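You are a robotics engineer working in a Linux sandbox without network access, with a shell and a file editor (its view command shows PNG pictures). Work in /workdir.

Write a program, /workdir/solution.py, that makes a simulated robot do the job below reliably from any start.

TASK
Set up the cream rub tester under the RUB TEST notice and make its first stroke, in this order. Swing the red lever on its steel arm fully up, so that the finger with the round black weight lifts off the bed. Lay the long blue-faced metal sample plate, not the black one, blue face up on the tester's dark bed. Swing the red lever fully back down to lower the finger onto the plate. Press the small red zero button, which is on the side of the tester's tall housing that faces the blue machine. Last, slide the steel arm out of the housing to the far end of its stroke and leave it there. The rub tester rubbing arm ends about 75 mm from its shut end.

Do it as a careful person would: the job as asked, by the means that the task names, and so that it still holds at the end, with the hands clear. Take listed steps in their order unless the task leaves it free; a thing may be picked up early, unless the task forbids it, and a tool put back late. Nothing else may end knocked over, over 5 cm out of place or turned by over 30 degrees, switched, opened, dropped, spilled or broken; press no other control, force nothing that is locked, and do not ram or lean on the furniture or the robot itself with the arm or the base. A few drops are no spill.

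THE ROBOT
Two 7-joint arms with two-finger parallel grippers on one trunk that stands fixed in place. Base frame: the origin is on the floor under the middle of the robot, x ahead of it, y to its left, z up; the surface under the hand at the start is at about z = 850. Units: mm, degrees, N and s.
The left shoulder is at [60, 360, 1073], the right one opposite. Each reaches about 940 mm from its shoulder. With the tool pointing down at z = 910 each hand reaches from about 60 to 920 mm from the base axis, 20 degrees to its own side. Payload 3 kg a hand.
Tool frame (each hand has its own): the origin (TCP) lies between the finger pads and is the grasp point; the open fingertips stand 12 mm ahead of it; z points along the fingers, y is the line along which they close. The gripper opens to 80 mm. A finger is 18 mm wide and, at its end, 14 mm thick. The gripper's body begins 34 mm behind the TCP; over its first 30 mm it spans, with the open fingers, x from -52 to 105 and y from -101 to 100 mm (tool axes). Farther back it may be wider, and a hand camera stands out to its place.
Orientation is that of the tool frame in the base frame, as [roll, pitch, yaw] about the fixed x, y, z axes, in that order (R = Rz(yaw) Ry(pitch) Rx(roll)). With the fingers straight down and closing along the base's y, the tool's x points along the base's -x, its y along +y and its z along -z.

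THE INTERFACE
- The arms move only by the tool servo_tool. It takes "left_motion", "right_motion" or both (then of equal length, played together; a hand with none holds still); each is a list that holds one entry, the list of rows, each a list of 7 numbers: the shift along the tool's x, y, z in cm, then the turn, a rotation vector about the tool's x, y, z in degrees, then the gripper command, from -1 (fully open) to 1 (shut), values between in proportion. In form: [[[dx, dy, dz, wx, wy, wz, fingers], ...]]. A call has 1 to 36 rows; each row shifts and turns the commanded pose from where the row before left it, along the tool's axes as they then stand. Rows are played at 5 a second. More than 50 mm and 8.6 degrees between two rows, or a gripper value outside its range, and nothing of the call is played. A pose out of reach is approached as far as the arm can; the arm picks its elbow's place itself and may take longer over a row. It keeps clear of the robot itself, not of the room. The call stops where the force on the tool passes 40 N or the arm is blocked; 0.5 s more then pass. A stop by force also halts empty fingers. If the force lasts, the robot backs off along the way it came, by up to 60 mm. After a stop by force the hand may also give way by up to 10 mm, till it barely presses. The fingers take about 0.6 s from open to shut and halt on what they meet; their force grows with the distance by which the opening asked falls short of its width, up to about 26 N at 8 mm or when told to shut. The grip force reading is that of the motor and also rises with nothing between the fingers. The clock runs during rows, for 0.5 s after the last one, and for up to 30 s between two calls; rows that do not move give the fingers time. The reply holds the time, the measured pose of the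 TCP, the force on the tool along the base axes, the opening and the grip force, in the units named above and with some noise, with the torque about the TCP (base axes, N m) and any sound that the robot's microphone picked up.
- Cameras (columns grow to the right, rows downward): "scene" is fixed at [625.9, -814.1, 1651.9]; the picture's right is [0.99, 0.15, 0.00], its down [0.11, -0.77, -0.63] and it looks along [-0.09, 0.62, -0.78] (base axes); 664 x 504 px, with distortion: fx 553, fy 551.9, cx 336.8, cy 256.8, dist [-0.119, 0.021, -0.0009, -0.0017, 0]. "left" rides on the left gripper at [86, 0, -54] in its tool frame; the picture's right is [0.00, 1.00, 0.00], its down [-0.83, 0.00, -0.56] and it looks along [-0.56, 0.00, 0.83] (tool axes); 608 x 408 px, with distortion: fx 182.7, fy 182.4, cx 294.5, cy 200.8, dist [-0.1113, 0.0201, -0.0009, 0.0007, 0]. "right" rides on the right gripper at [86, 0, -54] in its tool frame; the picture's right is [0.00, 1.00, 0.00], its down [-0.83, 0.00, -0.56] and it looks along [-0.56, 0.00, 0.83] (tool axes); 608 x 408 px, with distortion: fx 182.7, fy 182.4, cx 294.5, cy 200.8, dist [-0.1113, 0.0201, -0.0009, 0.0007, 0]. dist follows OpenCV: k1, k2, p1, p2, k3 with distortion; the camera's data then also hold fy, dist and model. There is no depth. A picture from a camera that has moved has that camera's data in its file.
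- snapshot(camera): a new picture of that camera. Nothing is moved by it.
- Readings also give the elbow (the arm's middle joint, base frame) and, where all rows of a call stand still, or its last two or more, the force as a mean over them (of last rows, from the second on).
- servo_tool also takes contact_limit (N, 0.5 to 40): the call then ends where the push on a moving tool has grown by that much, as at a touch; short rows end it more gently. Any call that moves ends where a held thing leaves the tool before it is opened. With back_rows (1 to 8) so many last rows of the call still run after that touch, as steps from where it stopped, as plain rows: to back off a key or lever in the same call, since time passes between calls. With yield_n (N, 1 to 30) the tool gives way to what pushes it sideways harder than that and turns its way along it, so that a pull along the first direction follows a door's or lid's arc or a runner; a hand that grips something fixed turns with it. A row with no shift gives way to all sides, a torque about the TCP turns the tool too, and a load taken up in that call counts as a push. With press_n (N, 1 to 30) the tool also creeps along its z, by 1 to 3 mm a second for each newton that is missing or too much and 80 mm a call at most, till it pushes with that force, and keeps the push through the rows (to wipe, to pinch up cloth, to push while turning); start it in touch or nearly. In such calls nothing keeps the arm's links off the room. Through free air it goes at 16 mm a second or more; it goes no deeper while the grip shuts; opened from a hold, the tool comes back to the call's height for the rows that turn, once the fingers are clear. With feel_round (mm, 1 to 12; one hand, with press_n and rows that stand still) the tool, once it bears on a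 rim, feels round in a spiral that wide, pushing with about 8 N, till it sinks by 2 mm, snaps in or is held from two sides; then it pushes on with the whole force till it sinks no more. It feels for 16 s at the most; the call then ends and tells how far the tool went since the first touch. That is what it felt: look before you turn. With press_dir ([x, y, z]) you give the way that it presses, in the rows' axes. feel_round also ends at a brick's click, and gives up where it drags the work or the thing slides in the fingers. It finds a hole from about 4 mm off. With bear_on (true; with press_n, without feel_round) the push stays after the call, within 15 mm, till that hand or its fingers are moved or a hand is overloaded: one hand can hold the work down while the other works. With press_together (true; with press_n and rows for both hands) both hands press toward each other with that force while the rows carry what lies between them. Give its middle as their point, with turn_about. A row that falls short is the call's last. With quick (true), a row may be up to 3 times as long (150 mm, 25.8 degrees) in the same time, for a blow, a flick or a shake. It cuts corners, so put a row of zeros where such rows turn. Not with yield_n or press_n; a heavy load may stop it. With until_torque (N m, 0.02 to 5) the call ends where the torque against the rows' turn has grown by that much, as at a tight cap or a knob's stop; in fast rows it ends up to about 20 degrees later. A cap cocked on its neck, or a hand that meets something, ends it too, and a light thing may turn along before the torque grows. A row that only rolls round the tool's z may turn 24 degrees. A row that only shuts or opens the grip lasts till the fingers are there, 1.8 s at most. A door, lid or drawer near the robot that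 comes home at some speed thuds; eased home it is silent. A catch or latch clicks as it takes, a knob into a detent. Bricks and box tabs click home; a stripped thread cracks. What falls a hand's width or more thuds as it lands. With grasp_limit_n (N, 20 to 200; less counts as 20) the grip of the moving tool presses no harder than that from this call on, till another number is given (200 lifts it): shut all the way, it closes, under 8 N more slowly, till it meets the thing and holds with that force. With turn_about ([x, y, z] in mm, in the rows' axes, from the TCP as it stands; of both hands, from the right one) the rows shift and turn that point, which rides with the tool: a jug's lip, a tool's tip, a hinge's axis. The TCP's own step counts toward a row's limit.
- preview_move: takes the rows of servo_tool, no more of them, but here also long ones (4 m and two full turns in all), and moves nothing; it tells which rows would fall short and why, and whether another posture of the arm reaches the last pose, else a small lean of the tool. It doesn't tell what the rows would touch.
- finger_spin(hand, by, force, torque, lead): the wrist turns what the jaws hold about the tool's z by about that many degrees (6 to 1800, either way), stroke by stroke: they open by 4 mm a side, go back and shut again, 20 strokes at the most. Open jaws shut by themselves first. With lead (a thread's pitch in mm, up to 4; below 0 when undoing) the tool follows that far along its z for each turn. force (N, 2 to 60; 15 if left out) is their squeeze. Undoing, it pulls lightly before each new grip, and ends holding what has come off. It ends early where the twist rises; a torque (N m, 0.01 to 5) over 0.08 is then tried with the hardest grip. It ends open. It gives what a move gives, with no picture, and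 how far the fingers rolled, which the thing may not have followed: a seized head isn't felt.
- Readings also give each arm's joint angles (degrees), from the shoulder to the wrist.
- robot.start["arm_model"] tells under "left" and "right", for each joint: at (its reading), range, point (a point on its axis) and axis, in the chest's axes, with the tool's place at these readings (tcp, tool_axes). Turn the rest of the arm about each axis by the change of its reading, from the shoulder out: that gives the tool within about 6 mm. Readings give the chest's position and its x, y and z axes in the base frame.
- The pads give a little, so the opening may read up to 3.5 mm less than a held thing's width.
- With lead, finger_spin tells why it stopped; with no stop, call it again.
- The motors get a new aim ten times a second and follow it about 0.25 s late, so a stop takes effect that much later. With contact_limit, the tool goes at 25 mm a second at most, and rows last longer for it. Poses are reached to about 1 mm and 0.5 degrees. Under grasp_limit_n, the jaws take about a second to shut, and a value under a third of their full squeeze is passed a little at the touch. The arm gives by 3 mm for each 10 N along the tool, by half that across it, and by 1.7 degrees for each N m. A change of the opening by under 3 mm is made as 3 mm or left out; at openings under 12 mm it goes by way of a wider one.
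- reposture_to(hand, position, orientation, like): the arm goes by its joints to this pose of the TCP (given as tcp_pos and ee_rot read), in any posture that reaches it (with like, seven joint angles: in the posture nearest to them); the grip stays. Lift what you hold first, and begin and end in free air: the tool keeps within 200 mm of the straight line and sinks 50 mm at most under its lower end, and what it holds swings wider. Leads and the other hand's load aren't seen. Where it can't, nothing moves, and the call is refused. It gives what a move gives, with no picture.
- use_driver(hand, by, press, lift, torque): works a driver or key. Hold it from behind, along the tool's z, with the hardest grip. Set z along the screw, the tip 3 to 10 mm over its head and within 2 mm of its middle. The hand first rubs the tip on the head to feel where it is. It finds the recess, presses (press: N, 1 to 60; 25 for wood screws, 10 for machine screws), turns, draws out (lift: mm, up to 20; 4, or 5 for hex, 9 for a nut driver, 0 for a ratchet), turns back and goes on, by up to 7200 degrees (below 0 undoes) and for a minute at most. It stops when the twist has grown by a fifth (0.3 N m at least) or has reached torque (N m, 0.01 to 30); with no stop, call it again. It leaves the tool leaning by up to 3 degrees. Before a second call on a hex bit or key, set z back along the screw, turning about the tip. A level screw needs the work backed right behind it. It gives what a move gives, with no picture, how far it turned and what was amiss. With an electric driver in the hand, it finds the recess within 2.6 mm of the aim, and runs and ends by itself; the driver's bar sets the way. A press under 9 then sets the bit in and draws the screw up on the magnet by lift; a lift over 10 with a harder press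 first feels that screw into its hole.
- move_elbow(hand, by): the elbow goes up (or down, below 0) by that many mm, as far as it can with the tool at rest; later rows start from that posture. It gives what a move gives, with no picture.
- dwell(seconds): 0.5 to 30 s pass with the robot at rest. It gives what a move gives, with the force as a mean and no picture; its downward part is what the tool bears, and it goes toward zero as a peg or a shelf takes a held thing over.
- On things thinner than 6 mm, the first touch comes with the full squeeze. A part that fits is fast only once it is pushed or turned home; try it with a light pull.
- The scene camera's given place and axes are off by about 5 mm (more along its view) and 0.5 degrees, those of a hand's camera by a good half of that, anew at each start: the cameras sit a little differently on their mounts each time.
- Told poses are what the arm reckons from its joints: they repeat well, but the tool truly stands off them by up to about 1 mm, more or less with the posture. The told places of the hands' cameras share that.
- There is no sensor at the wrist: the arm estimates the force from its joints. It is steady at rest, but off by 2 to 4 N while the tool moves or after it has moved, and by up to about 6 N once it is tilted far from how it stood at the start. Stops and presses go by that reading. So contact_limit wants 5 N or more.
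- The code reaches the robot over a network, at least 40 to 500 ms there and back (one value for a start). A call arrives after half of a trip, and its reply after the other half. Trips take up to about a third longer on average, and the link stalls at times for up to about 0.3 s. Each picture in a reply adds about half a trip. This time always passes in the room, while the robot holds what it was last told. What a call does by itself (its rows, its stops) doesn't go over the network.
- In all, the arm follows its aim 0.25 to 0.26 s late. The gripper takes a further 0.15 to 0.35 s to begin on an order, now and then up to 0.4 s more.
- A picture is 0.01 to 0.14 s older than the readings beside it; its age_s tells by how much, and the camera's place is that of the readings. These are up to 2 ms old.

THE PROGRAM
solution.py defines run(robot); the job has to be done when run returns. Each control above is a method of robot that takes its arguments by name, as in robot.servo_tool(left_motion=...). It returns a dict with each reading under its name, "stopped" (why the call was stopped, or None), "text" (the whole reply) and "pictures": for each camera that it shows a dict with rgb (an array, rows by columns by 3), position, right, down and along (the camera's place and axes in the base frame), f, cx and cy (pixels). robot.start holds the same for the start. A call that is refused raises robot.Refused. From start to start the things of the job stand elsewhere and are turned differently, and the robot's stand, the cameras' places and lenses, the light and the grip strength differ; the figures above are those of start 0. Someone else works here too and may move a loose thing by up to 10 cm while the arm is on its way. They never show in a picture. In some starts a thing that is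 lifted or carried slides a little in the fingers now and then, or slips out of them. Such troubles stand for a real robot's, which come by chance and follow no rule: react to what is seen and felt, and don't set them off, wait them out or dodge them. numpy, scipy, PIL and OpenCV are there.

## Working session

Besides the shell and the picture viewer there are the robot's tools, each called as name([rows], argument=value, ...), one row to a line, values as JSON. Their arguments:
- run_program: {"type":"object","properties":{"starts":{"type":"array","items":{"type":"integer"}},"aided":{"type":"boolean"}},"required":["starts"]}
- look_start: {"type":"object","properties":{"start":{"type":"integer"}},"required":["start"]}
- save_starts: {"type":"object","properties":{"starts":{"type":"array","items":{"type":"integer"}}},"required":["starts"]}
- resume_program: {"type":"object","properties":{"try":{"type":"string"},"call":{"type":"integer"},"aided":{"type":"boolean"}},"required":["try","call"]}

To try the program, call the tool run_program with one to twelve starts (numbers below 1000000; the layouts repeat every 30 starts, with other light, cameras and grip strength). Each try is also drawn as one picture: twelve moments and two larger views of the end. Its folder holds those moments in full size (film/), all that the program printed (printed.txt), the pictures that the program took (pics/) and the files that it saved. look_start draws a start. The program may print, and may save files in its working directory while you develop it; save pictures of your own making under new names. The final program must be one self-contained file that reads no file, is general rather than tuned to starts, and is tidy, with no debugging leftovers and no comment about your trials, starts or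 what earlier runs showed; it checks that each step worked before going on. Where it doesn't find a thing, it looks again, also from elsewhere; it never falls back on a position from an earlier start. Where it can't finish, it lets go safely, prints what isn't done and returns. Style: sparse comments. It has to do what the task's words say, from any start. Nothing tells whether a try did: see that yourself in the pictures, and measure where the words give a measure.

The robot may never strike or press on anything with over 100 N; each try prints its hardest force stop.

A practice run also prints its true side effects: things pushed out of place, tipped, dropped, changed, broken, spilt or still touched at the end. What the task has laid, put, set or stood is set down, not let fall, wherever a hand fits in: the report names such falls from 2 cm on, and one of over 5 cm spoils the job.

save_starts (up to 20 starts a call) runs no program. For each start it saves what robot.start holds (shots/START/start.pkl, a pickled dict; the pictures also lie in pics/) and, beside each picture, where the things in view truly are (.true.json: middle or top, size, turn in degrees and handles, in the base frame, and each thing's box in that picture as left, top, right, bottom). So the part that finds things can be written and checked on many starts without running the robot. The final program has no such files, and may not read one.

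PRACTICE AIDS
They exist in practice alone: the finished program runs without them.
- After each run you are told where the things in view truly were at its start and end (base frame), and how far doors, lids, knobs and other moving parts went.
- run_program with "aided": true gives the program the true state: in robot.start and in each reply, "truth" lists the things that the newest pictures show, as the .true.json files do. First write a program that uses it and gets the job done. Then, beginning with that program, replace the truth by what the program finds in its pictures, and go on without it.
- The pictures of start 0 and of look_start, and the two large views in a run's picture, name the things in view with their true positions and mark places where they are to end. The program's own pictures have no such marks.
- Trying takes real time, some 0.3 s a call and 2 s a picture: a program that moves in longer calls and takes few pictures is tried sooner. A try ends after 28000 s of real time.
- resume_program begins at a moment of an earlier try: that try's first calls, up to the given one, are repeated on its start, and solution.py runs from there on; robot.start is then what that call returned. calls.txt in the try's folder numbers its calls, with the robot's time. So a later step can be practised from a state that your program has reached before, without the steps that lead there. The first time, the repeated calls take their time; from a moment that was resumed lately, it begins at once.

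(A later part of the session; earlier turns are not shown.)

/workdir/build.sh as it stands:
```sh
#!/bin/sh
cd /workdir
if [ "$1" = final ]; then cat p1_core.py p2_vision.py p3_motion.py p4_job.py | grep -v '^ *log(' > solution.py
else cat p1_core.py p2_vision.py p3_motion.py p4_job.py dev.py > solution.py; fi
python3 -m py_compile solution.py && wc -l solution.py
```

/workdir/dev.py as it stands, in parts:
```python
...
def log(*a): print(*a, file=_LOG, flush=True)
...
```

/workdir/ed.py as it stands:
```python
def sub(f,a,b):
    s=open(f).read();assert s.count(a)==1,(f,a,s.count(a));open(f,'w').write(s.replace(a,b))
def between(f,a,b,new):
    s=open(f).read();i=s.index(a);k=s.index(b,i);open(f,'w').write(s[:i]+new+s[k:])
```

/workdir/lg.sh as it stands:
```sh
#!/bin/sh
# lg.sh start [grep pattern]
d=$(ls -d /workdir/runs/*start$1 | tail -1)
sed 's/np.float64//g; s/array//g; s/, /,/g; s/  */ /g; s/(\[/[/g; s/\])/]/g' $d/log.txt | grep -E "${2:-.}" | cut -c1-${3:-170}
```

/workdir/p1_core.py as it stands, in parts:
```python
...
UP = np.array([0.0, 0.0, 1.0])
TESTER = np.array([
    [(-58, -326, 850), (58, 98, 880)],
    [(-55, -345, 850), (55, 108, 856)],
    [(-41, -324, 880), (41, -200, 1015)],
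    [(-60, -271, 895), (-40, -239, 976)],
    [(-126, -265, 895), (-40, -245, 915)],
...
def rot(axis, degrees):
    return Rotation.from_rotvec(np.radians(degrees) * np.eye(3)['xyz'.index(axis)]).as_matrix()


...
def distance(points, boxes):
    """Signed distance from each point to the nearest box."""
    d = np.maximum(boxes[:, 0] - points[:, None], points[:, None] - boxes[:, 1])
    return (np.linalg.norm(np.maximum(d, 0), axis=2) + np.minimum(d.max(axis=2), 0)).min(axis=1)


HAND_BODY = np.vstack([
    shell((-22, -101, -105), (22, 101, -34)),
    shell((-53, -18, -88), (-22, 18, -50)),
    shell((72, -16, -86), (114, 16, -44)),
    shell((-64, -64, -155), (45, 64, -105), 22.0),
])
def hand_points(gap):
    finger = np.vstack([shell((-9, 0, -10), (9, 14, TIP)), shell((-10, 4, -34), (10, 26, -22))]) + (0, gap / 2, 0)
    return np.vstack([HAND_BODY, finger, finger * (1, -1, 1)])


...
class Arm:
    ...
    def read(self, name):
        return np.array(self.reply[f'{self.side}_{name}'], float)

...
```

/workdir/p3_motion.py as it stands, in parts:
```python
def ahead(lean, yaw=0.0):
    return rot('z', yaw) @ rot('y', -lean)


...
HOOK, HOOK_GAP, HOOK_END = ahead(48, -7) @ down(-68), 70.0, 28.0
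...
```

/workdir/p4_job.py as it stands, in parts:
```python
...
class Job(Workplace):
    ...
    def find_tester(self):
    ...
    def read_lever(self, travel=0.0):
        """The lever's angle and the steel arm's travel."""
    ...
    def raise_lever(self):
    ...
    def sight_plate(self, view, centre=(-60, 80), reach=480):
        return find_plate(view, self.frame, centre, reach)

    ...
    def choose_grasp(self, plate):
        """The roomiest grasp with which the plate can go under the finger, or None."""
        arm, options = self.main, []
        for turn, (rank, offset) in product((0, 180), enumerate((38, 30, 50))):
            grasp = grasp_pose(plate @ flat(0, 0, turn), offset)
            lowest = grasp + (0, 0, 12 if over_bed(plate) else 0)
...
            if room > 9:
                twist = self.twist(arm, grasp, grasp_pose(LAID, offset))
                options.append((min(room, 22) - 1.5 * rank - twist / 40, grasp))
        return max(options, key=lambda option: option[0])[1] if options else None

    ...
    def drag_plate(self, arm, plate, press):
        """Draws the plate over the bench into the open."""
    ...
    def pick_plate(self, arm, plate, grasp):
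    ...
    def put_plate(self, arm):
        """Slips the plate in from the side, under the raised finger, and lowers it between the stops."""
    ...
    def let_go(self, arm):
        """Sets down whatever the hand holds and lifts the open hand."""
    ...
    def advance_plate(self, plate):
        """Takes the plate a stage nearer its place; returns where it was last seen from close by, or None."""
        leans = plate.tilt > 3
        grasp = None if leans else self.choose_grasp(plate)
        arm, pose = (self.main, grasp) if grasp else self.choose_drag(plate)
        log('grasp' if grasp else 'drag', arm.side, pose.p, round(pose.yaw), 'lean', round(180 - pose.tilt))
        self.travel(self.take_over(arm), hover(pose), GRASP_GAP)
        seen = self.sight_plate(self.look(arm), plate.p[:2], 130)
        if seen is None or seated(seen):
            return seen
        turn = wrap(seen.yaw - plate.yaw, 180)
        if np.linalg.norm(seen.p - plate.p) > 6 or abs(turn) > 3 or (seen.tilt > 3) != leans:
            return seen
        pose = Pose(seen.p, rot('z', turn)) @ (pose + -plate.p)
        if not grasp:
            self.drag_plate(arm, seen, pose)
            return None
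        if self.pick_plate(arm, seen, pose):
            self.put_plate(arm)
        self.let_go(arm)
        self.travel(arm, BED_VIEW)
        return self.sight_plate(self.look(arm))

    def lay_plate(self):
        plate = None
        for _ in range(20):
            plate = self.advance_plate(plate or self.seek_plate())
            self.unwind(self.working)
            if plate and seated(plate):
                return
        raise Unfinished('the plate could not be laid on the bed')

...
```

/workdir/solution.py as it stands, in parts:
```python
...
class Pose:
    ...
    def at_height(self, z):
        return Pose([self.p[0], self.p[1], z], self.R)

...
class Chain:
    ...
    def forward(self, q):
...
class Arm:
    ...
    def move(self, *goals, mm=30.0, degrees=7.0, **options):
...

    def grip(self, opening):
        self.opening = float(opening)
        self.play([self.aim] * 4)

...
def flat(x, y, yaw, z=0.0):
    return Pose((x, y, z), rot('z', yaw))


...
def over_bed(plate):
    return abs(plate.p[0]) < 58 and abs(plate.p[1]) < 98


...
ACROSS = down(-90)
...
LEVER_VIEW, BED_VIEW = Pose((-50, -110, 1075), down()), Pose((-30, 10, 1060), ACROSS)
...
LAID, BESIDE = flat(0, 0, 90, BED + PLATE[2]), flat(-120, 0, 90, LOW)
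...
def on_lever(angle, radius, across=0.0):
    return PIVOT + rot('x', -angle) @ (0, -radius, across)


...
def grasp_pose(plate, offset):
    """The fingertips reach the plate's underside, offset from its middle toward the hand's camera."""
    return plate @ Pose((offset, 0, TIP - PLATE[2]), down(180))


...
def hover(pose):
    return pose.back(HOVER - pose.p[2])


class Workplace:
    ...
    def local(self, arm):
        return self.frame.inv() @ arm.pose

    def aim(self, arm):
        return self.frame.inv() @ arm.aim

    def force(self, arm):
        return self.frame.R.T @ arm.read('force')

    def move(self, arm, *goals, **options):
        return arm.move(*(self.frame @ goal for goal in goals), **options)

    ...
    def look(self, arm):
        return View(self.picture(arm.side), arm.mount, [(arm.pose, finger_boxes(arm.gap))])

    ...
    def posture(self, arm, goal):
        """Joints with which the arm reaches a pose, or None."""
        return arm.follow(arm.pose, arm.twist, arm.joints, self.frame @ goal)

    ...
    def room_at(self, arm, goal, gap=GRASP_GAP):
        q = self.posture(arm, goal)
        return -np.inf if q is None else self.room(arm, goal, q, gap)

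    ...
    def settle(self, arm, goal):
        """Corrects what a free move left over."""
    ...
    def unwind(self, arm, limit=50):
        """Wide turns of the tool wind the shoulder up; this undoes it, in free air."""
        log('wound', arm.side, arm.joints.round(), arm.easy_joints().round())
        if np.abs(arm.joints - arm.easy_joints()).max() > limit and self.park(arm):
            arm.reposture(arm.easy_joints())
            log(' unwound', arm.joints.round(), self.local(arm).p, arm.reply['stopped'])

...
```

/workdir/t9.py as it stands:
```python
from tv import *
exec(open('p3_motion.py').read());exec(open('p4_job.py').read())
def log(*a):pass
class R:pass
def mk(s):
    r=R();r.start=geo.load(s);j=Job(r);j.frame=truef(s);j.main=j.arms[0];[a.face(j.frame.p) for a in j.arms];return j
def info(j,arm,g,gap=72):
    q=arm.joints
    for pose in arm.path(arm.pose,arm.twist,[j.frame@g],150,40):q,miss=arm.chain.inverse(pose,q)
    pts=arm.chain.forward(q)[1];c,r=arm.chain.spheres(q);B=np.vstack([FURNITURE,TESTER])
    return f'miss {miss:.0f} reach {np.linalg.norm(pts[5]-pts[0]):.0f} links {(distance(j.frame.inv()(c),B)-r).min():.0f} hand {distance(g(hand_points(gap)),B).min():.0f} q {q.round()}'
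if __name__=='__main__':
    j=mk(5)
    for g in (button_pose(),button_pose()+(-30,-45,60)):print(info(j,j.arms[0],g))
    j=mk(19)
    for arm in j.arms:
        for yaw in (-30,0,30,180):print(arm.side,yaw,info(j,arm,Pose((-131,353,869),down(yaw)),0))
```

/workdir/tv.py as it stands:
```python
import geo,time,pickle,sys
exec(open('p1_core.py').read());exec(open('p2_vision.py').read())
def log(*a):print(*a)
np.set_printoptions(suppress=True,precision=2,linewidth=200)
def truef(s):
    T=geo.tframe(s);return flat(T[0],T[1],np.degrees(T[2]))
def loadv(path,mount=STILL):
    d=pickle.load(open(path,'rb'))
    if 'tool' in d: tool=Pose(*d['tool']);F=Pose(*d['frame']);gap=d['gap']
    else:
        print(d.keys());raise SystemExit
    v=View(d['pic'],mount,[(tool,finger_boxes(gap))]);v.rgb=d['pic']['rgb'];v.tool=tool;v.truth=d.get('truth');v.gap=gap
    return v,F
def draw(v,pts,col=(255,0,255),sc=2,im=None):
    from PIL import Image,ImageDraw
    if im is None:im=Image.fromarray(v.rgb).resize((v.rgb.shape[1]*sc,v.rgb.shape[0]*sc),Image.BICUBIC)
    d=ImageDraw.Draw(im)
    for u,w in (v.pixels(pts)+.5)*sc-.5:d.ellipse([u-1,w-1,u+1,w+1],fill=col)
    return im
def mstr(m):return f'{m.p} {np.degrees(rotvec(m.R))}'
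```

```bash
cd /workdir && ./lg.sh 50 'swing|lever|stop|settle' 130 | sed 's/ \[\]$//' | head -60; python3 - <<'E'
import glob,re,numpy as np
for d in sorted(glob.glob('/workdir/runs/01[456]_start*')):
    L=open(d+'/log.txt').read()
    if 'lever down' not in L:continue
    S=[[float(x) for x in re.findall(r'-?\d+\.?\d*',l)] for l in L.split('lever down')[1].splitlines() if l.startswith(' swing')]
    f=[s[7] for s in S if 8<s[0]<35]
    print(d[-11:],np.median(f).round(1) if f else None,end='; ')
E
```

```text
== swing the lever up 17.1 5.0
lever 0.95 [0. 0.5 0.5]
 swing 0.0 0 [ 0.9 -136.9 949.4] [-2.4 0.4 -1.7] 70.2
 swing 0.0 0 [ 0.3 -136.7 951. ] [ -3.8 1.9 -10.9] 71.6
 swing 1.9 0 [ -0.6 -136.9 953.2] [ -5. 1.8 -16.6] 72.2
 swing 6.6 0 [ -1.1 -137.2 958. ] [ -5.2 0.3 -17.6] 72.5
 swing 12.1 0 [ -1.1 -137.2 963.5] [ -4. 0.5 -18.1] 72.2
 swing 16.0 0 [ -0.9 -136.1 967.5] [ -5.8 0.8 -19.1] 72.5
 swing 20.8 0 [ -1. -135.7 972.2] [ -6.2 2.3 -18.5] 72.8
 swing 25.4 0 [ -1.6 -133.1 976.6] [ -8.4 2.5 -19.5] 72.8
 swing 28.0 0 [ -2.5 -133.2 979.6] [ -9.9 2.1 -24.5] 73.7
lever 0.94 [24.5 1.2 0.2]
settle 2.0 0.2 [-93. 4. 42. 127. -4. 50. 87.] None
 swing 24.7 0 [ -17.9 -148.9 967.9] [ 0.9 -0.6 -11.2] 12.5
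 swing 24.7 0 [ -17.9 -148.9 967.9] [ 2.1 -0.1 -22.3] 12.5
 swing 28.6 0 [ -17.9 -149.2 971.5] [ 1. 0.4 -24.1] 12.5
 swing 33.0 0 [ -17.8 -146.5 975.5] [ -0.5 -0.4 -25.6] 12.5
 swing 37.6 0 [ -17.7 -144.2 979.4] [ -1.6 0.8 -27.4] 12.5
 swing 41.1 0 [ -18.1 -140.6 982.2] [ -1. -0.6 -25.6] 12.5
 swing 46.9 0 [ -17.9 -138.2 986.6] [ -2.7 -0.1 -27.5] 12.5
 swing 51.9 0 [ -18. -134.5 990.1] [ -0.4 -0.1 -25.3] 12.2
 swing 54.7 0 [ -17.9 -134.1 992. ] [ -2.1 1.6 -27.6] 12.5
 swing 54.8 1 [ -17.9 -134. 992.1] [ -0.4 3.5 -32.3] 12.5
 swing 54.8 2 [ -17.9 -134. 992.1] [ 0.9 3.2 -36.8] 12.5
settle 1.8 0.3 [-81. -10. 34. 128. 6. 61. -6.] None
lever 0.93 [51.2 -0.5 0.2]
settle 2.0 0.7 [-90. -56. 82. 136. 61. 71. 119.] None
 stop right stopped in row 8 (right hand): the force on the tool changed by as much as was asked; the [-0.1 -0.1 5.4] [ 0.1 -1. -1
 stop right stopped in row 6 (right hand): the force on the tool changed by as much as was asked; the [0.6 1.3 3.3] [0.2 0.2 1. ]
settle 2.8 0.1 [-59. -58. 32. 137. 27. 96. -37.] None
== swing the lever down 119.6 5.0
lever 0.93 [50.8 -0.5 -0.2]
 swing 49.8 0 [ -68.8 -120.2 993.9] [2.6 1.6 0.6] 79.5
 swing 46.1 0 [ -68.7 -123. 991.8] [-3.1 16.3 10.8] 78.9
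 swing 41.0 0 [ -68.7 -126.9 988.6] [-4.4 11.9 15.9] 78.6
 swing 33.2 0 [ -68.5 -131.6 983.1] [-7.6 5.3 19. ] 78.3
 swing 24.2 0 [ -68.4 -136.4 976. ] [-6.4 5.5 20.5] 78.3
 swing 15.5 0 [ -68.3 -140.4 968.5] [-7.3 4.3 19.2] 78.3
 swing 7.8 0 [ -68.4 -142.8 961.4] [-7.3 2.3 18.3] 78.3
 swing 5.2 0 [ -68.2 -143.5 959. ] [-8.3 3.1 18.9] 78.3
 swing 2.7 0 [ -68.2 -144. 956.6] [-9. 4. 19.] 78.3
 swing 1.3 0 [ -68.1 -144.5 955.2] [-8.9 3.1 20.3] 78.3
 swing -0.9 0 [ -68.1 -144.9 953.1] [-9.3 2.2 21.3] 78.3
 swing -2.9 0 [ -68.2 -145.1 951.2] [-8.2 2.2 22.4] 78.3
 swing -3.4 1 [ -68.1 -145.2 950.7] [-9.8 2.3 26. ] 78.0
 swing -3.9 2 [ -68.1 -145. 950.2] [-12.2 2. 30.1] 77.7
lever 0.94 [0. 0.5 0.5]
settle 1.6 0.2 [-33. 6. -54. 132. 79. 59. -1.] None
lever 0.95 [0.2 0.5 0.5]
settle 1.5 0.4 [-21. -9. -20. 128. -3. 61. 6.] None
lever 0.95 [ 0.2 76.8 0. ]
014_start35 19.2; 014_start39 10.9; 014_start44 13.4; 014_start52 13.2; 014_start57 9.0; 015_start33 10.8; 015_start38 16.4; 015_start44 13.8; 015_start49 7.0; 015_start51 14.7; 016_start31 12.8; 016_start35 20.6; 016_start48 10.6; 016_start49 7.8; 016_start50 19.2; 016_start59 10.6; 
```

```bash
cd /workdir && python3 - <<'E'
import glob,re,numpy as np
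for d in sorted(glob.glob('/workdir/runs/01[456]_start*')):
    L=open(d+'/log.txt').read().replace('np.float64','').split('== swing the lever up')[1].split('== lay')[0]
    parts=re.split(r'\nlever [\d.]+ ',L)
    out=[]
    for p in parts[1:3]:
        S=[[float(x) for x in re.findall(r'-?\d+\.?\d*',l)] for l in p.splitlines() if l.startswith(' swing')]
        out.append(p.split('\n')[0].split()[0:2][0 if p[1]!=' ' else 1].strip('[')+'> '+' '.join(f'{s[0]:.0f}:{-s[7]:.0f}' for s in S[2:]))
    print(d[-11:],' || '.join(out),'||',parts[3].split('\n')[0])
E
```

```text
014_start35 -1.> 1:18 6:18 10:18 15:20 20:21 24:25 28:30 || 25.2> 29:25 34:27 40:24 43:26 48:28 59:35 || [50.8  0.2  0. ]
014_start39 0.2> 7:8 12:9 16:9 21:9 25:12 28:13 || 30.2> 38:14 43:16 49:15 52:18 52:23 52:31 || [51.5 -1.   1.5]
014_start44 -0.5> 5:9 10:9 14:9 19:10 23:13 27:14 28:14 || 34.5> 37:17 42:19 47:18 51:17 52:21 53:25 || [51.   0.5  0.5]
014_start49 -0.2> 7:6 12:6 16:6 22:8 26:10 28:11 || 32.> 38:16 43:16 50:13 52:15 52:21 52:25 || [50.   0.5 -0.5]
014_start52 0.> 5:9 10:10 15:9 20:10 23:14 28:18 || 31.5> 39:16 43:20 48:21 52:21 52:25 52:31 || [50.  1.  0.]
014_start57 -0.2> 6:8 11:8 16:8 21:8 24:10 28:12 || 31.2> 38:16 44:15 51:13 53:16 53:20 53:28 || [51.2 -1.2  0.2]
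015_start33 0.> 5:11 11:10 16:12 20:11 24:15 28:14 || 28.8> 36:16 41:16 46:18 50:17 53:16 54:20 54:24 || [51.2 -1.5  0.5]
015_start35 -0.2> 0:19 6:19 10:20 16:20 21:21 24:26 28:28 || 26.2> 30:25 36:27 40:27 44:26 48:28 53:24 55:27 55:29 57:32 61:32 64:32 || [50.8 -0.5  0.5]
015_start38 0.5> 4:12 8:13 14:14 18:13 24:13 27:18 28:20 || 28.2> 36:17 41:15 45:18 48:18 52:18 55:21 57:22 61:22 64:22 || [50.   3.5 -0.5]
015_start44 -0.5> 6:9 11:9 15:10 20:9 23:13 28:13 || 30.2> 33:16 37:17 42:17 47:18 51:17 51:22 51:26 || [50.   2.2  0. ]
015_start49 -0.2> 6:8 11:7 17:8 22:6 26:10 28:11 || 31.8> 41:16 46:16 50:14 53:14 53:21 53:30 || [50.   1.   0.5]
015_start51 0.8> 5:13 10:14 15:12 20:14 24:14 28:17 || 26.5> 33:19 38:19 42:19 48:19 53:18 54:22 54:29 || [51.2 -0.5  1. ]
016_start31 0.5> 4:10 9:11 14:12 19:12 24:12 27:15 28:16 || 31.2> 38:20 44:18 50:14 53:16 53:19 53:24 || [50.5 -0.5 -0.5]
016_start35 -0.5> 1:18 6:18 11:18 16:20 21:21 24:26 28:29 || 26.2> 29:27 34:26 39:26 43:28 50:27 54:25 55:30 55:32 58:34 || [51.5 -1.   0.5]
016_start48 0.8> 7:9 12:11 17:10 22:10 26:12 28:14 || 32.> 38:17 42:18 48:16 51:15 52:23 52:29 || [50.   1.2 -0.5]
016_start49 0.5> 7:8 12:7 17:7 22:7 26:11 28:11 || 32.2> 40:15 46:16 51:13 52:18 52:24 || [50.   1.2  0.5]
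016_start50 0.> 2:17 7:18 12:18 16:19 21:18 25:20 28:24 || 24.5> 29:24 33:26 38:27 41:26 47:28 52:25 55:28 55:32 55:37 || [51.2 -0.5  0.2]
016_start59 0.> 5:9 10:9 15:9 20:10 24:14 28:16 || 28.2> 31:19 35:20 40:21 45:22 50:21 52:23 52:27 52:31 || [50.2  0.   0.8]
```

```bash
cd /workdir && python3 - <<'E'
from ed import *
between('p4_job.py','        for turn, (rank, offset) in','        return max(options, key=lambda option: option[0])[1] if','''        for turn, (rank, offset) in product((0, 180), enumerate((38, 48))):
            grasp = grasp_pose(plate @ flat(0, 0, turn), offset)
            lowest = grasp + (0, 0, 12 if over_bed(plate) else 0)
            room = min(self.room_at(arm, lowest), self.room_at(arm, hover(grasp)))
            if room > 9:
                twist = self.twist(arm, grasp, grasp_pose(LAID, offset))
                elbow = arm.chain.forward(self.posture(arm, lowest))[1][3]
                options.append((min(room, 22) - 4 * rank - twist / 40 + elbow[2] / 15, grasp))
''')
between('p4_job.py','        if not grasp:\n            self.drag_plate','    def lay_plate','''        if grasp:
            if self.pick_plate(arm, seen, pose):
                self.put_plate(arm)
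            self.let_go(arm)
            self.travel(arm, BED_VIEW)
        else:
            self.drag_plate(arm, seen, pose)
        seen = self.sight_plate(self.look(arm))
        self.unwind(arm)
        return seen

''')
sub('p4_job.py',"            self.unwind(self.working)\n","")
E
./build.sh
cat > x1.py <<'E'
def run(robot):
    j=Job(robot);j.find_tester();j.raise_lever();arm=j.main
    for name,back,r in (('shallow',6.5,60),('tcp',0,60),('deep',-5,60),('tcp r55',0,55)):
        angle,travel=j.read_lever()
        hold=Pose(on_lever(50,r)+(0,travel,0),ACROSS).back(back)
        j.travel(arm,hold.at_height(1040),34);j.move(arm,hold+(0,0,22));j.settle(arm,hold+(0,0,22));j.move(arm,hold,mm=5,contact_limit=8)
        arm.grip(0);out=[]
        for k in range(12):
            ok=j.move(arm,j.aim(arm)+(0,0,2.5),mm=2.5);F=j.force(arm)
            out.append(f'{j.local(arm).p[2]-hold.p[2]:.1f}:{-F[2]:.0f}')
            if not ok or np.linalg.norm(F)>35 or arm.gap<5:break
        print(name,arm.read('gripper_force'),*out)
        j.move(arm,j.local(arm));arm.grip(34);j.move(arm,j.local(arm).at_height(1050))
E
cat x1.py >> solution.py
```

```text
1116 solution.py
```

run_program(starts=[38], aided=true)

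```text
start 38: the program ran to its end; ended at 212 s after 129 calls; force stops 0; side effects: none; picture: runs/017_start38/film.png
truly, at the start (base frame, mm): rub tester lift lever middle [627.0, -238.0, 936.0], turned to -0.0 degrees (shut 0.0, open 50.0); rub sample plate middle [445.0, 216.0, 853.0], turned 124.0 degrees; rub tester bed top [645.0, -110.0, 880.0], turned -90.0 degrees; rub tester zero button middle [645.0, -428.0, 970.0], slid to -0.0 (shut 0.0, open 4.0); rub tester rubbing arm middle [645.0, -285.0, 935.0], slid to 0.0 (shut 0.0, open 85.0); rub tester crank middle [570.0, -365.0, 923.0], turned to 0.0 degrees (shut 0.0, open 360.0); rub tester weighted finger middle [645.0, -170.0, 966.0], slid to -0.0 (shut 0.0, open 20.0); rub sample plate middle [425.0, -216.0, 853.0], turned -90.0 degrees; hinge cycler power switch middle [553.0, -680.0, 905.0], turned to 0.0 degrees (shut 0.0, open 90.0); knee hinge with blue pads middle [420.0, -735.0, 856.0], turned -90.0 degrees; knee hinge with black pads middle [475.0, -735.0, 856.0], turned -90.0 degrees; hinge cycler flex button middle [557.0, -770.0, 912.0], slid to -0.0 (shut 0.0, open 4.0)
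truly, at the end (base frame, mm): rub tester lift lever middle [627.0, -225.0, 959.0], turned to 50.0 degrees (shut 0.0, open 50.0); rub sample plate middle [445.0, 216.0, 853.0], turned 124.0 degrees; rub tester bed top [645.0, -110.0, 880.0], turned -90.0 degrees; rub tester zero button middle [645.0, -428.0, 970.0], slid to -0.0 (shut 0.0, open 4.0); rub tester rubbing arm middle [645.0, -282.0, 935.0], slid to 2.7 (shut 0.0, open 85.0); rub tester weighted finger middle [645.0, -167.0, 986.0], slid to 20.0 (shut 0.0, open 20.0); rub tester crank middle [570.0, -365.0, 923.0], turned to 0.0 degrees (shut 0.0, open 360.0); rub sample plate middle [425.0, -216.0, 853.0], turned -90.0 degrees; shade card middle [445.0, 530.0, 852.0], turned -90.0 degrees; shade card middle [445.0, 390.0, 852.0], turned -90.0 degrees
truly, parts that move: rub tester lift lever turns from 0 (shut) to 50 (open) degrees: -0 at the start, -0 to 50 on the way, 50 at the end; rub tester zero button slides from 0 (shut) to 4 (open) mm: -0 at the start, -0 to -0 on the way, -0 at the end; rub tester rubbing arm slides from 0 (shut) to 85 (open) mm: 0 at the start, 0 to 3.9 on the way, 2.7 at the end; rub tester crank turns from 0 (shut) to 360 (open) degrees: 0 at the start, 0 to 0 on the way, 0 at the end; rub tester weighted finger slides from 0 (shut) to 20 (open) mm: -0 at the start, -0 to 20 on the way, 20 at the end; hinge cycler power switch turns from 0 (shut) to 90 (open) degrees: 0 at the start, 0 to 0 on the way, 0 at the end; hinge cycler flex button slides from 0 (shut) to 4 (open) mm: -0 at the start, -0 to -0 on the way, -0 at the end
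shallow 15.7 0.1:3 0.1:12 0.2:19 3.1:21 5.6:22 7.8:23 10.8:22 12.9:22 23.7:-0
tcp 15.9 -1.1:7 -1.0:13 -0.8:21 2.4:19 5.3:21 7.4:22 9.9:21 12.2:22 15.3:20 17.2:22 20.0:22 30.9:0
deep 20.6 -0.7:4 -0.6:13 -0.6:20 2.0:22 4.0:23 7.2:22 9.8:19 12.2:24 14.8:23 17.3:23 19.9:22 21.7:23
tcp r55 20.1 -1.2:7 -1.2:13 -1.1:20 1.7:22 4.3:22 6.8:22 9.7:23 12.1:22 14.2:23 16.9:22 19.1:22 21.9:22
```

```bash
cd /workdir
cat > t16.py <<'E'
from t9 import *
def clamp_pose(angle,lead,lean=48,yaw=-7,r=55,deep=0):
    z=ahead(lean,yaw)@-UP;y=np.cross(z,rot('x',-angle-lead)@(0,1,0));y/=np.linalg.norm(y)
    return Pose(on_lever(angle,r),np.c_[np.cross(y,z),y,z]).back(-deep)
B=np.delete(TESTER,[5,6],0);ARM=np.array([[(-10,-200,926),(10,-48,944)]],float)
if __name__=='__main__':
    print(clamp_pose(28,0).R.round(2),HOOK.round(2))
    for lean,yaw in ((48,-7),(48,-15),(48,0),(40,-7),(40,-15),(55,-7),(55,-15)):
        o=[]
        for a,l in ((24,0),(24,15),(35,15),(50,0),(50,10),(50,20),(50,30)):
            p=clamp_pose(a,l,lean,yaw);d=[distance(p(HAND_BODY),B[i:i+1]).min() for i in range(len(B))]
            f=distance(p(hand_points(13+l*.4)[len(HAND_BODY):]),ARM).min()
            o.append(f'{a}+{l}: {min(d):.0f}({np.argmin(d)}) f{f:.0f}')
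        print(lean,yaw,*o,sep=' | ')
E
python3 t16.py
```

```text
[[-0.18  0.65  0.74]
 [ 0.93  0.36 -0.09]
 [-0.32  0.67 -0.67]] [[-0.14  0.66  0.74]
 [ 0.95  0.3  -0.09]
 [-0.28  0.69 -0.67]]
48 | -7 | 24+0: 8(2) f4 | 24+15: 8(2) f5 | 35+15: 5(5) f10 | 50+0: 9(5) f18 | 50+10: 5(5) f18 | 50+20: 3(5) f18 | 50+30: 2(5) f19
48 | -15 | 24+0: 14(2) f4 | 24+15: 8(5) f6 | 35+15: 3(5) f10 | 50+0: 4(5) f19 | 50+10: 1(5) f19 | 50+20: -2(5) f19 | 50+30: -5(5) f20
48 | 0 | 24+0: 3(2) f4 | 24+15: 3(2) f4 | 35+15: 6(2) f10 | 50+0: 11(5) f17 | 50+10: 10(5) f17 | 50+20: 7(2) f17 | 50+30: -1(2) f18
40 | -7 | 24+0: 6(2) f5 | 24+15: 6(2) f5 | 35+15: 8(5) f12 | 50+0: 9(5) f20 | 50+10: 7(5) f20 | 50+20: 4(5) f20 | 50+30: 2(5) f20
40 | -15 | 24+0: 11(2) f6 | 24+15: 10(5) f7 | 35+15: 5(5) f12 | 50+0: 6(5) f20 | 50+10: 4(5) f20 | 50+20: -1(5) f20 | 50+30: -4(5) f21
55 | -7 | 24+0: 12(2) f3 | 24+15: 8(5) f4 | 35+15: 2(5) f8 | 50+0: 7(5) f15 | 50+10: 5(5) f16 | 50+20: 3(5) f17 | 50+30: 4(5) f18
55 | -15 | 24+0: 17(5) f3 | 24+15: 6(5) f4 | 35+15: -0(5) f9 | 50+0: 3(5) f16 | 50+10: 2(5) f17 | 50+20: -2(5) f18 | 50+30: -3(5) f19
```

```bash
cd /workdir; ls; wc -l p1_core.py p2_vision.py p3_motion.py p4_job.py dev.py solution.py; cat build.sh
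```

```text
__pycache__
btn.py
build.sh
cal.py
clr.py
col.py
crop.py
dev.py
e1.py
e2.py
e3.py
e4.py
ed.py
fake.py
fake_out.txt
geo.py
handview.py
lg.sh
lib0.py
mont.py
old_p3_staged.py
old_p4_staged.py
p1_core.py
p2_vision.py
p3_motion.py
p3a.py
p4_job.py
pics
reach.py
runs
shots
sm.py
solution.py
start0
t1.py
t10.py
t11.py
t12.py
t13.py
t14.py
t15.py
t16.py
t2.py
t3.py
t4.py
t5.py
t6.py
t7.py
t8.py
t9.py
tab.py
tv.py
x1.py
   282 p1_core.py
   240 p2_vision.py
   199 p3_motion.py
   368 p4_job.py
    27 dev.py
  1129 solution.py
  2245 total
#!/bin/sh
cd /workdir
if [ "$1" = final ]; then cat p1_core.py p2_vision.py p3_motion.py p4_job.py | grep -v '^ *log(' > solution.py
else cat p1_core.py p2_vision.py p3_motion.py p4_job.py dev.py > solution.py; fi
python3 -m py_compile solution.py && wc -l solution.py
```

```bash
cd /workdir; cat p1_core.py
```

```text
"""Set up the rub tester and make its first stroke.

Equipment sizes are in the tester's frame (mm): origin on the floor under the middle of the bed,
x from the operator's side to the wall, y from the housing to the bed's free end, z up.
"""
from itertools import product

import cv2
import numpy as np
from scipy.ndimage import gaussian_filter1d, map_coordinates
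from scipy.optimize import least_squares
from scipy.spatial.distance import cdist
from scipy.spatial.transform import Rotation

BENCH, BED = 850.0, 880.0
PIVOT = np.array([-18.0, -98.0, 936.0])
LEVER_UP = 50.0
BUTTON = np.array([0.0, -322.0, 970.0])
STROKE = 78.0
PLATE = np.array([160.0, 55.0, 7.0])
TIP = 12.0
OPEN = 80.0
REACH = 713.0
DOWN = np.diag([-1.0, 1.0, -1.0])
UP = np.array([0.0, 0.0, 1.0])

TESTER = np.array([
    [(-58, -326, 850), (58, 98, 880)],
    [(-55, -345, 850), (55, 108, 856)],
    [(-41, -324, 880), (41, -200, 1015)],
    [(-60, -271, 895), (-40, -239, 976)],
    [(-126, -265, 895), (-40, -245, 915)],
    [(-24, -200, 926), (10, -48, 944)],
    [(-24, -165, 926), (-12, -93, 990)],
    [(-26, -86, 946), (26, -34, 1006)],
], float)
FURNITURE = np.array([
    [(-78, 258, 850), (340, 296, 1280)],
    [(-78, 258, 850), (340, 900, 875)],
    [(-78, 820, 850), (340, 900, 1280)],
    [(-100, 256, 1265), (340, 900, 1390)],
    [(-135, 480, 1280), (-100, 790, 1350)],
    [(-130, -900, 850), (200, -505, 1075)],
    [(335, -1500, 0), (400, 1500, 2500)],
], float)
FIXED = np.vstack([FURNITURE, TESTER])


class Unfinished(Exception):
    pass


def rot(axis, degrees):
    return Rotation.from_rotvec(np.radians(degrees) * np.eye(3)['xyz'.index(axis)]).as_matrix()


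def rotvec(R):
    return Rotation.from_matrix(R).as_rotvec()


def wrap(angle, period=360.0):
    return (angle + period / 2) % period - period / 2


def down(yaw=0.0):
    return rot('z', yaw) @ DOWN


class Pose:
    def __init__(self, p, R):
        self.p, self.R = np.array(p, float), R

    def __matmul__(self, other):
        return Pose(self.p + self.R @ other.p, self.R @ other.R)

    def __add__(self, shift):
        return Pose(self.p + shift, self.R)

    def __call__(self, points):
        return self.p + np.asarray(points, float) @ self.R.T

    def inv(self):
        return Pose(-self.R.T @ self.p, self.R.T)

    def at_height(self, z):
        return Pose([self.p[0], self.p[1], z], self.R)

    def back(self, mm):
        return self + self.R[:, 2] * -mm

    def apart(self, other):
        return np.linalg.norm(self.p - other.p), np.degrees(np.linalg.norm(rotvec(self.R.T @ other.R)))

    @property
    def yaw(self):
        return np.degrees(np.arctan2(self.R[1, 0], self.R[0, 0]))

    @property
    def tilt(self):
        return np.degrees(np.arccos(np.clip(self.R[2, 2], -1, 1)))


STILL = Pose(np.zeros(3), np.eye(3))


def swing_and_twist(pose, near):
    """A tool's lean (a rotation vector) and its turn about the vertical, counted near an angle."""
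    z = pose.R[:, 2]
    axis = np.cross(-UP, z)
    swing = axis / max(np.linalg.norm(axis), 1e-9) * np.arccos(np.clip(-z[2], -1, 1))
    twist = Pose(pose.p, Rotation.from_rotvec(-swing).as_matrix() @ pose.R @ DOWN).yaw
    return swing, near + wrap(twist - near)


def shell(lo, hi, step=14.0):
    axes = [np.linspace(a, b, int(np.ceil((b - a) / step)) + 1) for a, b in zip(lo, hi)]
    points = np.array(np.meshgrid(*axes)).reshape(3, -1).T
    return points[np.any(np.isclose(points, lo) | np.isclose(points, hi), axis=1)]


def distance(points, boxes):
    """Signed distance from each point to the nearest box."""
    d = np.maximum(boxes[:, 0] - points[:, None], points[:, None] - boxes[:, 1])
    return (np.linalg.norm(np.maximum(d, 0), axis=2) + np.minimum(d.max(axis=2), 0)).min(axis=1)


HAND_BODY = np.vstack([
    shell((-22, -101, -105), (22, 101, -34)),
    shell((-53, -18, -88), (-22, 18, -50)),
    shell((72, -16, -86), (114, 16, -44)),
    shell((-64, -64, -155), (45, 64, -105), 22.0),
])


def hand_points(gap):
    finger = np.vstack([shell((-9, 0, -10), (9, 14, TIP)), shell((-10, 4, -34), (10, 26, -22))]) + (0, gap / 2, 0)
    return np.vstack([HAND_BODY, finger, finger * (1, -1, 1)])


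class Chain:
    """Kinematics of one arm in the base frame."""

    def __init__(self, start, side):
        self.sign = 1 if side == 'left' else -1
        model = start['arm_model'][side]
        chest = Pose(start['chest position'], np.array(start['chest axes']).T)
        self.zero = np.array(model['at'], float)
        self.low, self.high = np.array(model['range'], float).T
        self.points = chest(model['point'])
        self.axes = np.array(model['axis']) @ chest.R.T
        self.axes /= np.linalg.norm(self.axes, axis=1)[:, None]
        self.tool = chest @ Pose(model['tcp'], Rotation.from_matrix(np.array(model['tool_axes']).T).as_matrix())

    def forward(self, q):
        turns = Rotation.from_rotvec(self.axes * np.radians(q - self.zero)[:, None]).as_matrix()
        moved, points, axes = Pose(np.zeros(3), np.eye(3)), [], []
        for point, axis, turn in zip(self.points, self.axes, turns):
            points.append(moved(point))
            axes.append(moved.R @ axis)
            moved = moved @ Pose(point - turn @ point, turn)
        return moved @ self.tool, np.array(points), np.array(axes)

    def inverse(self, goal, q, rounds=30):
        """Joints near q that reach the goal, and by how much they miss it (mm)."""
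        q = np.array(q, float)
        for _ in range(rounds):
            tool, points, axes = self.forward(q)
            error = np.r_[goal.p - tool.p, 200 * rotvec(goal.R @ tool.R.T)]
            miss = np.linalg.norm(error)
            if miss < 0.5:
                break
            jacobian = np.vstack([np.cross(axes, tool.p - points).T, 200 * axes.T])
            for _ in range(2):
                step = np.degrees(jacobian.T @ np.linalg.solve(jacobian @ jacobian.T + 100 * np.eye(6), error))
                step *= min(1.0, 20 / (np.abs(step).max() + 1e-9))
                jacobian[:, (q + step < self.low) | (q + step > self.high)] = 0
            q = np.clip(q + step, self.low, self.high)
        return q, miss

    def spheres(self, q, with_hand=False):
        """Centres and radii of balls that cover the links."""
        tool, points, axes = self.forward(q)
        elbow, wrist, inward = points[3], points[5], -self.sign * axes[5]
        parts = [(np.linspace(elbow, wrist, 9), 62),
                 (np.linspace(wrist, wrist + 80 * inward, 3), 56),
                 (np.linspace((elbow + wrist) / 2 + 45 * inward, wrist + 90 * inward, 5), 42),
                 (tool(np.linspace((0, 0, -150), (0, 0, -255), 4)), 48)]
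        if with_hand:
            parts.append((tool([(0, 0, -60)]), 120))
        return np.vstack([c for c, _ in parts]), np.concatenate([np.full(len(c), r) for c, r in parts])


class Arm:
    """Moves one arm; poses are in the base frame."""

    def __init__(self, robot, side):
        self.robot, self.side = robot, side
        self.chain = Chain(robot.start, side)
        self.sign = self.chain.sign
        self.reply = robot.start
        self.aim = self.pose
        self.middle = 0.0
        self.twist = swing_and_twist(self.pose, 0)[1]
        self.opening = OPEN
        self.mount = STILL
        self.load = None

    def read(self, name):
        return np.array(self.reply[f'{self.side}_{name}'], float)

    @property
    def pose(self):
        return Pose(self.read('tcp_pos'), Rotation.from_euler('xyz', self.read('ee_rot'), degrees=True).as_matrix())

    @property
    def joints(self):
        return self.read('joint angles')

    @property
    def gap(self):
        return float(self.read('finger_gap'))

    def face(self, point):
        """Centres the range in which the tool turns about the vertical on what suits work at a point."""
        out = point - self.chain.points[0]
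        self.middle = np.degrees(np.arctan2(out[1], out[0])) - 45 * self.sign

    def path(self, start, twist, goals, mm, degrees):
        """Poses from a start with that twist through the goals, turning the way that the last joint allows."""
        poses = []
        s0, t0 = swing_and_twist(start, twist)
        for goal in goals:
            shift, turn = start.apart(goal)
            s1, t1 = swing_and_twist(goal, t0 if turn < 15 else self.middle)
            turn = np.degrees(np.linalg.norm(s1 - s0)) + abs(t1 - t0)
            count = int(max(1, np.ceil(shift / mm), np.ceil(turn / degrees)))
            for f in np.arange(1, count + 1) / count:
                swing = Rotation.from_rotvec(s0 + f * (s1 - s0)).as_matrix()
                poses.append(Pose(start.p + f * (goal.p - start.p), swing @ down(t0 + f * (t1 - t0))))
            start, s0, t0 = goal, s1, t1
        return poses

    def play(self, poses, **options):
        """Runs through the poses, one a row; False if the robot stopped on the way."""
        for first in range(0, len(poses), 24):
            rows = []
            for pose in poses[first:first + 24]:
                step = self.aim.inv() @ pose
                shift, turn = step.p / 10, np.degrees(rotvec(step.R))
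                rows.append([*shift.tolist(), *turn.tolist(), 1 - 2 * self.opening / OPEN])
                self.aim = pose
            self.reply = self.robot.servo_tool(**{self.side + '_motion': [rows]}, **options)
            self.twist = swing_and_twist(self.pose, self.twist)[1]
            if self.reply['stopped']:
                log('  stop', self.side, self.reply['stopped'][:90], self.pose.p - pose.p, self.read('force'))
                self.aim = self.pose
                return False
        return True

    def move(self, *goals, mm=30.0, degrees=7.0, **options):
        return self.play(self.path(self.aim, self.twist, goals, mm, degrees), **options)

    def grip(self, opening):
        self.opening = float(opening)
        self.play([self.aim] * 4)

    def follow(self, start, twist, q, goal):
        """Joints after going from a pose with its twist and joints to a goal, or None if that is out of reach."""
        for pose in self.path(start, twist, [goal], 150, 40):
            q, miss = self.chain.inverse(pose, q)
        points = self.chain.forward(q)[1]
        return q if miss < 1 and np.linalg.norm(points[5] - points[0]) < REACH else None

    def easy_joints(self):
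        """Joints for the present pose that are most like those at the start."""
        q = self.follow(self.chain.tool, 0, self.chain.zero, self.pose)
        return self.joints if q is None else q

    def reposture(self, q):
        self.reply = self.robot.reposture_to(
            hand=self.side, position=self.read('tcp_pos').tolist(), orientation=self.read('ee_rot').tolist(), like=q.tolist())
        self.aim, self.twist = self.pose, swing_and_twist(self.pose, self.middle)[1]
```

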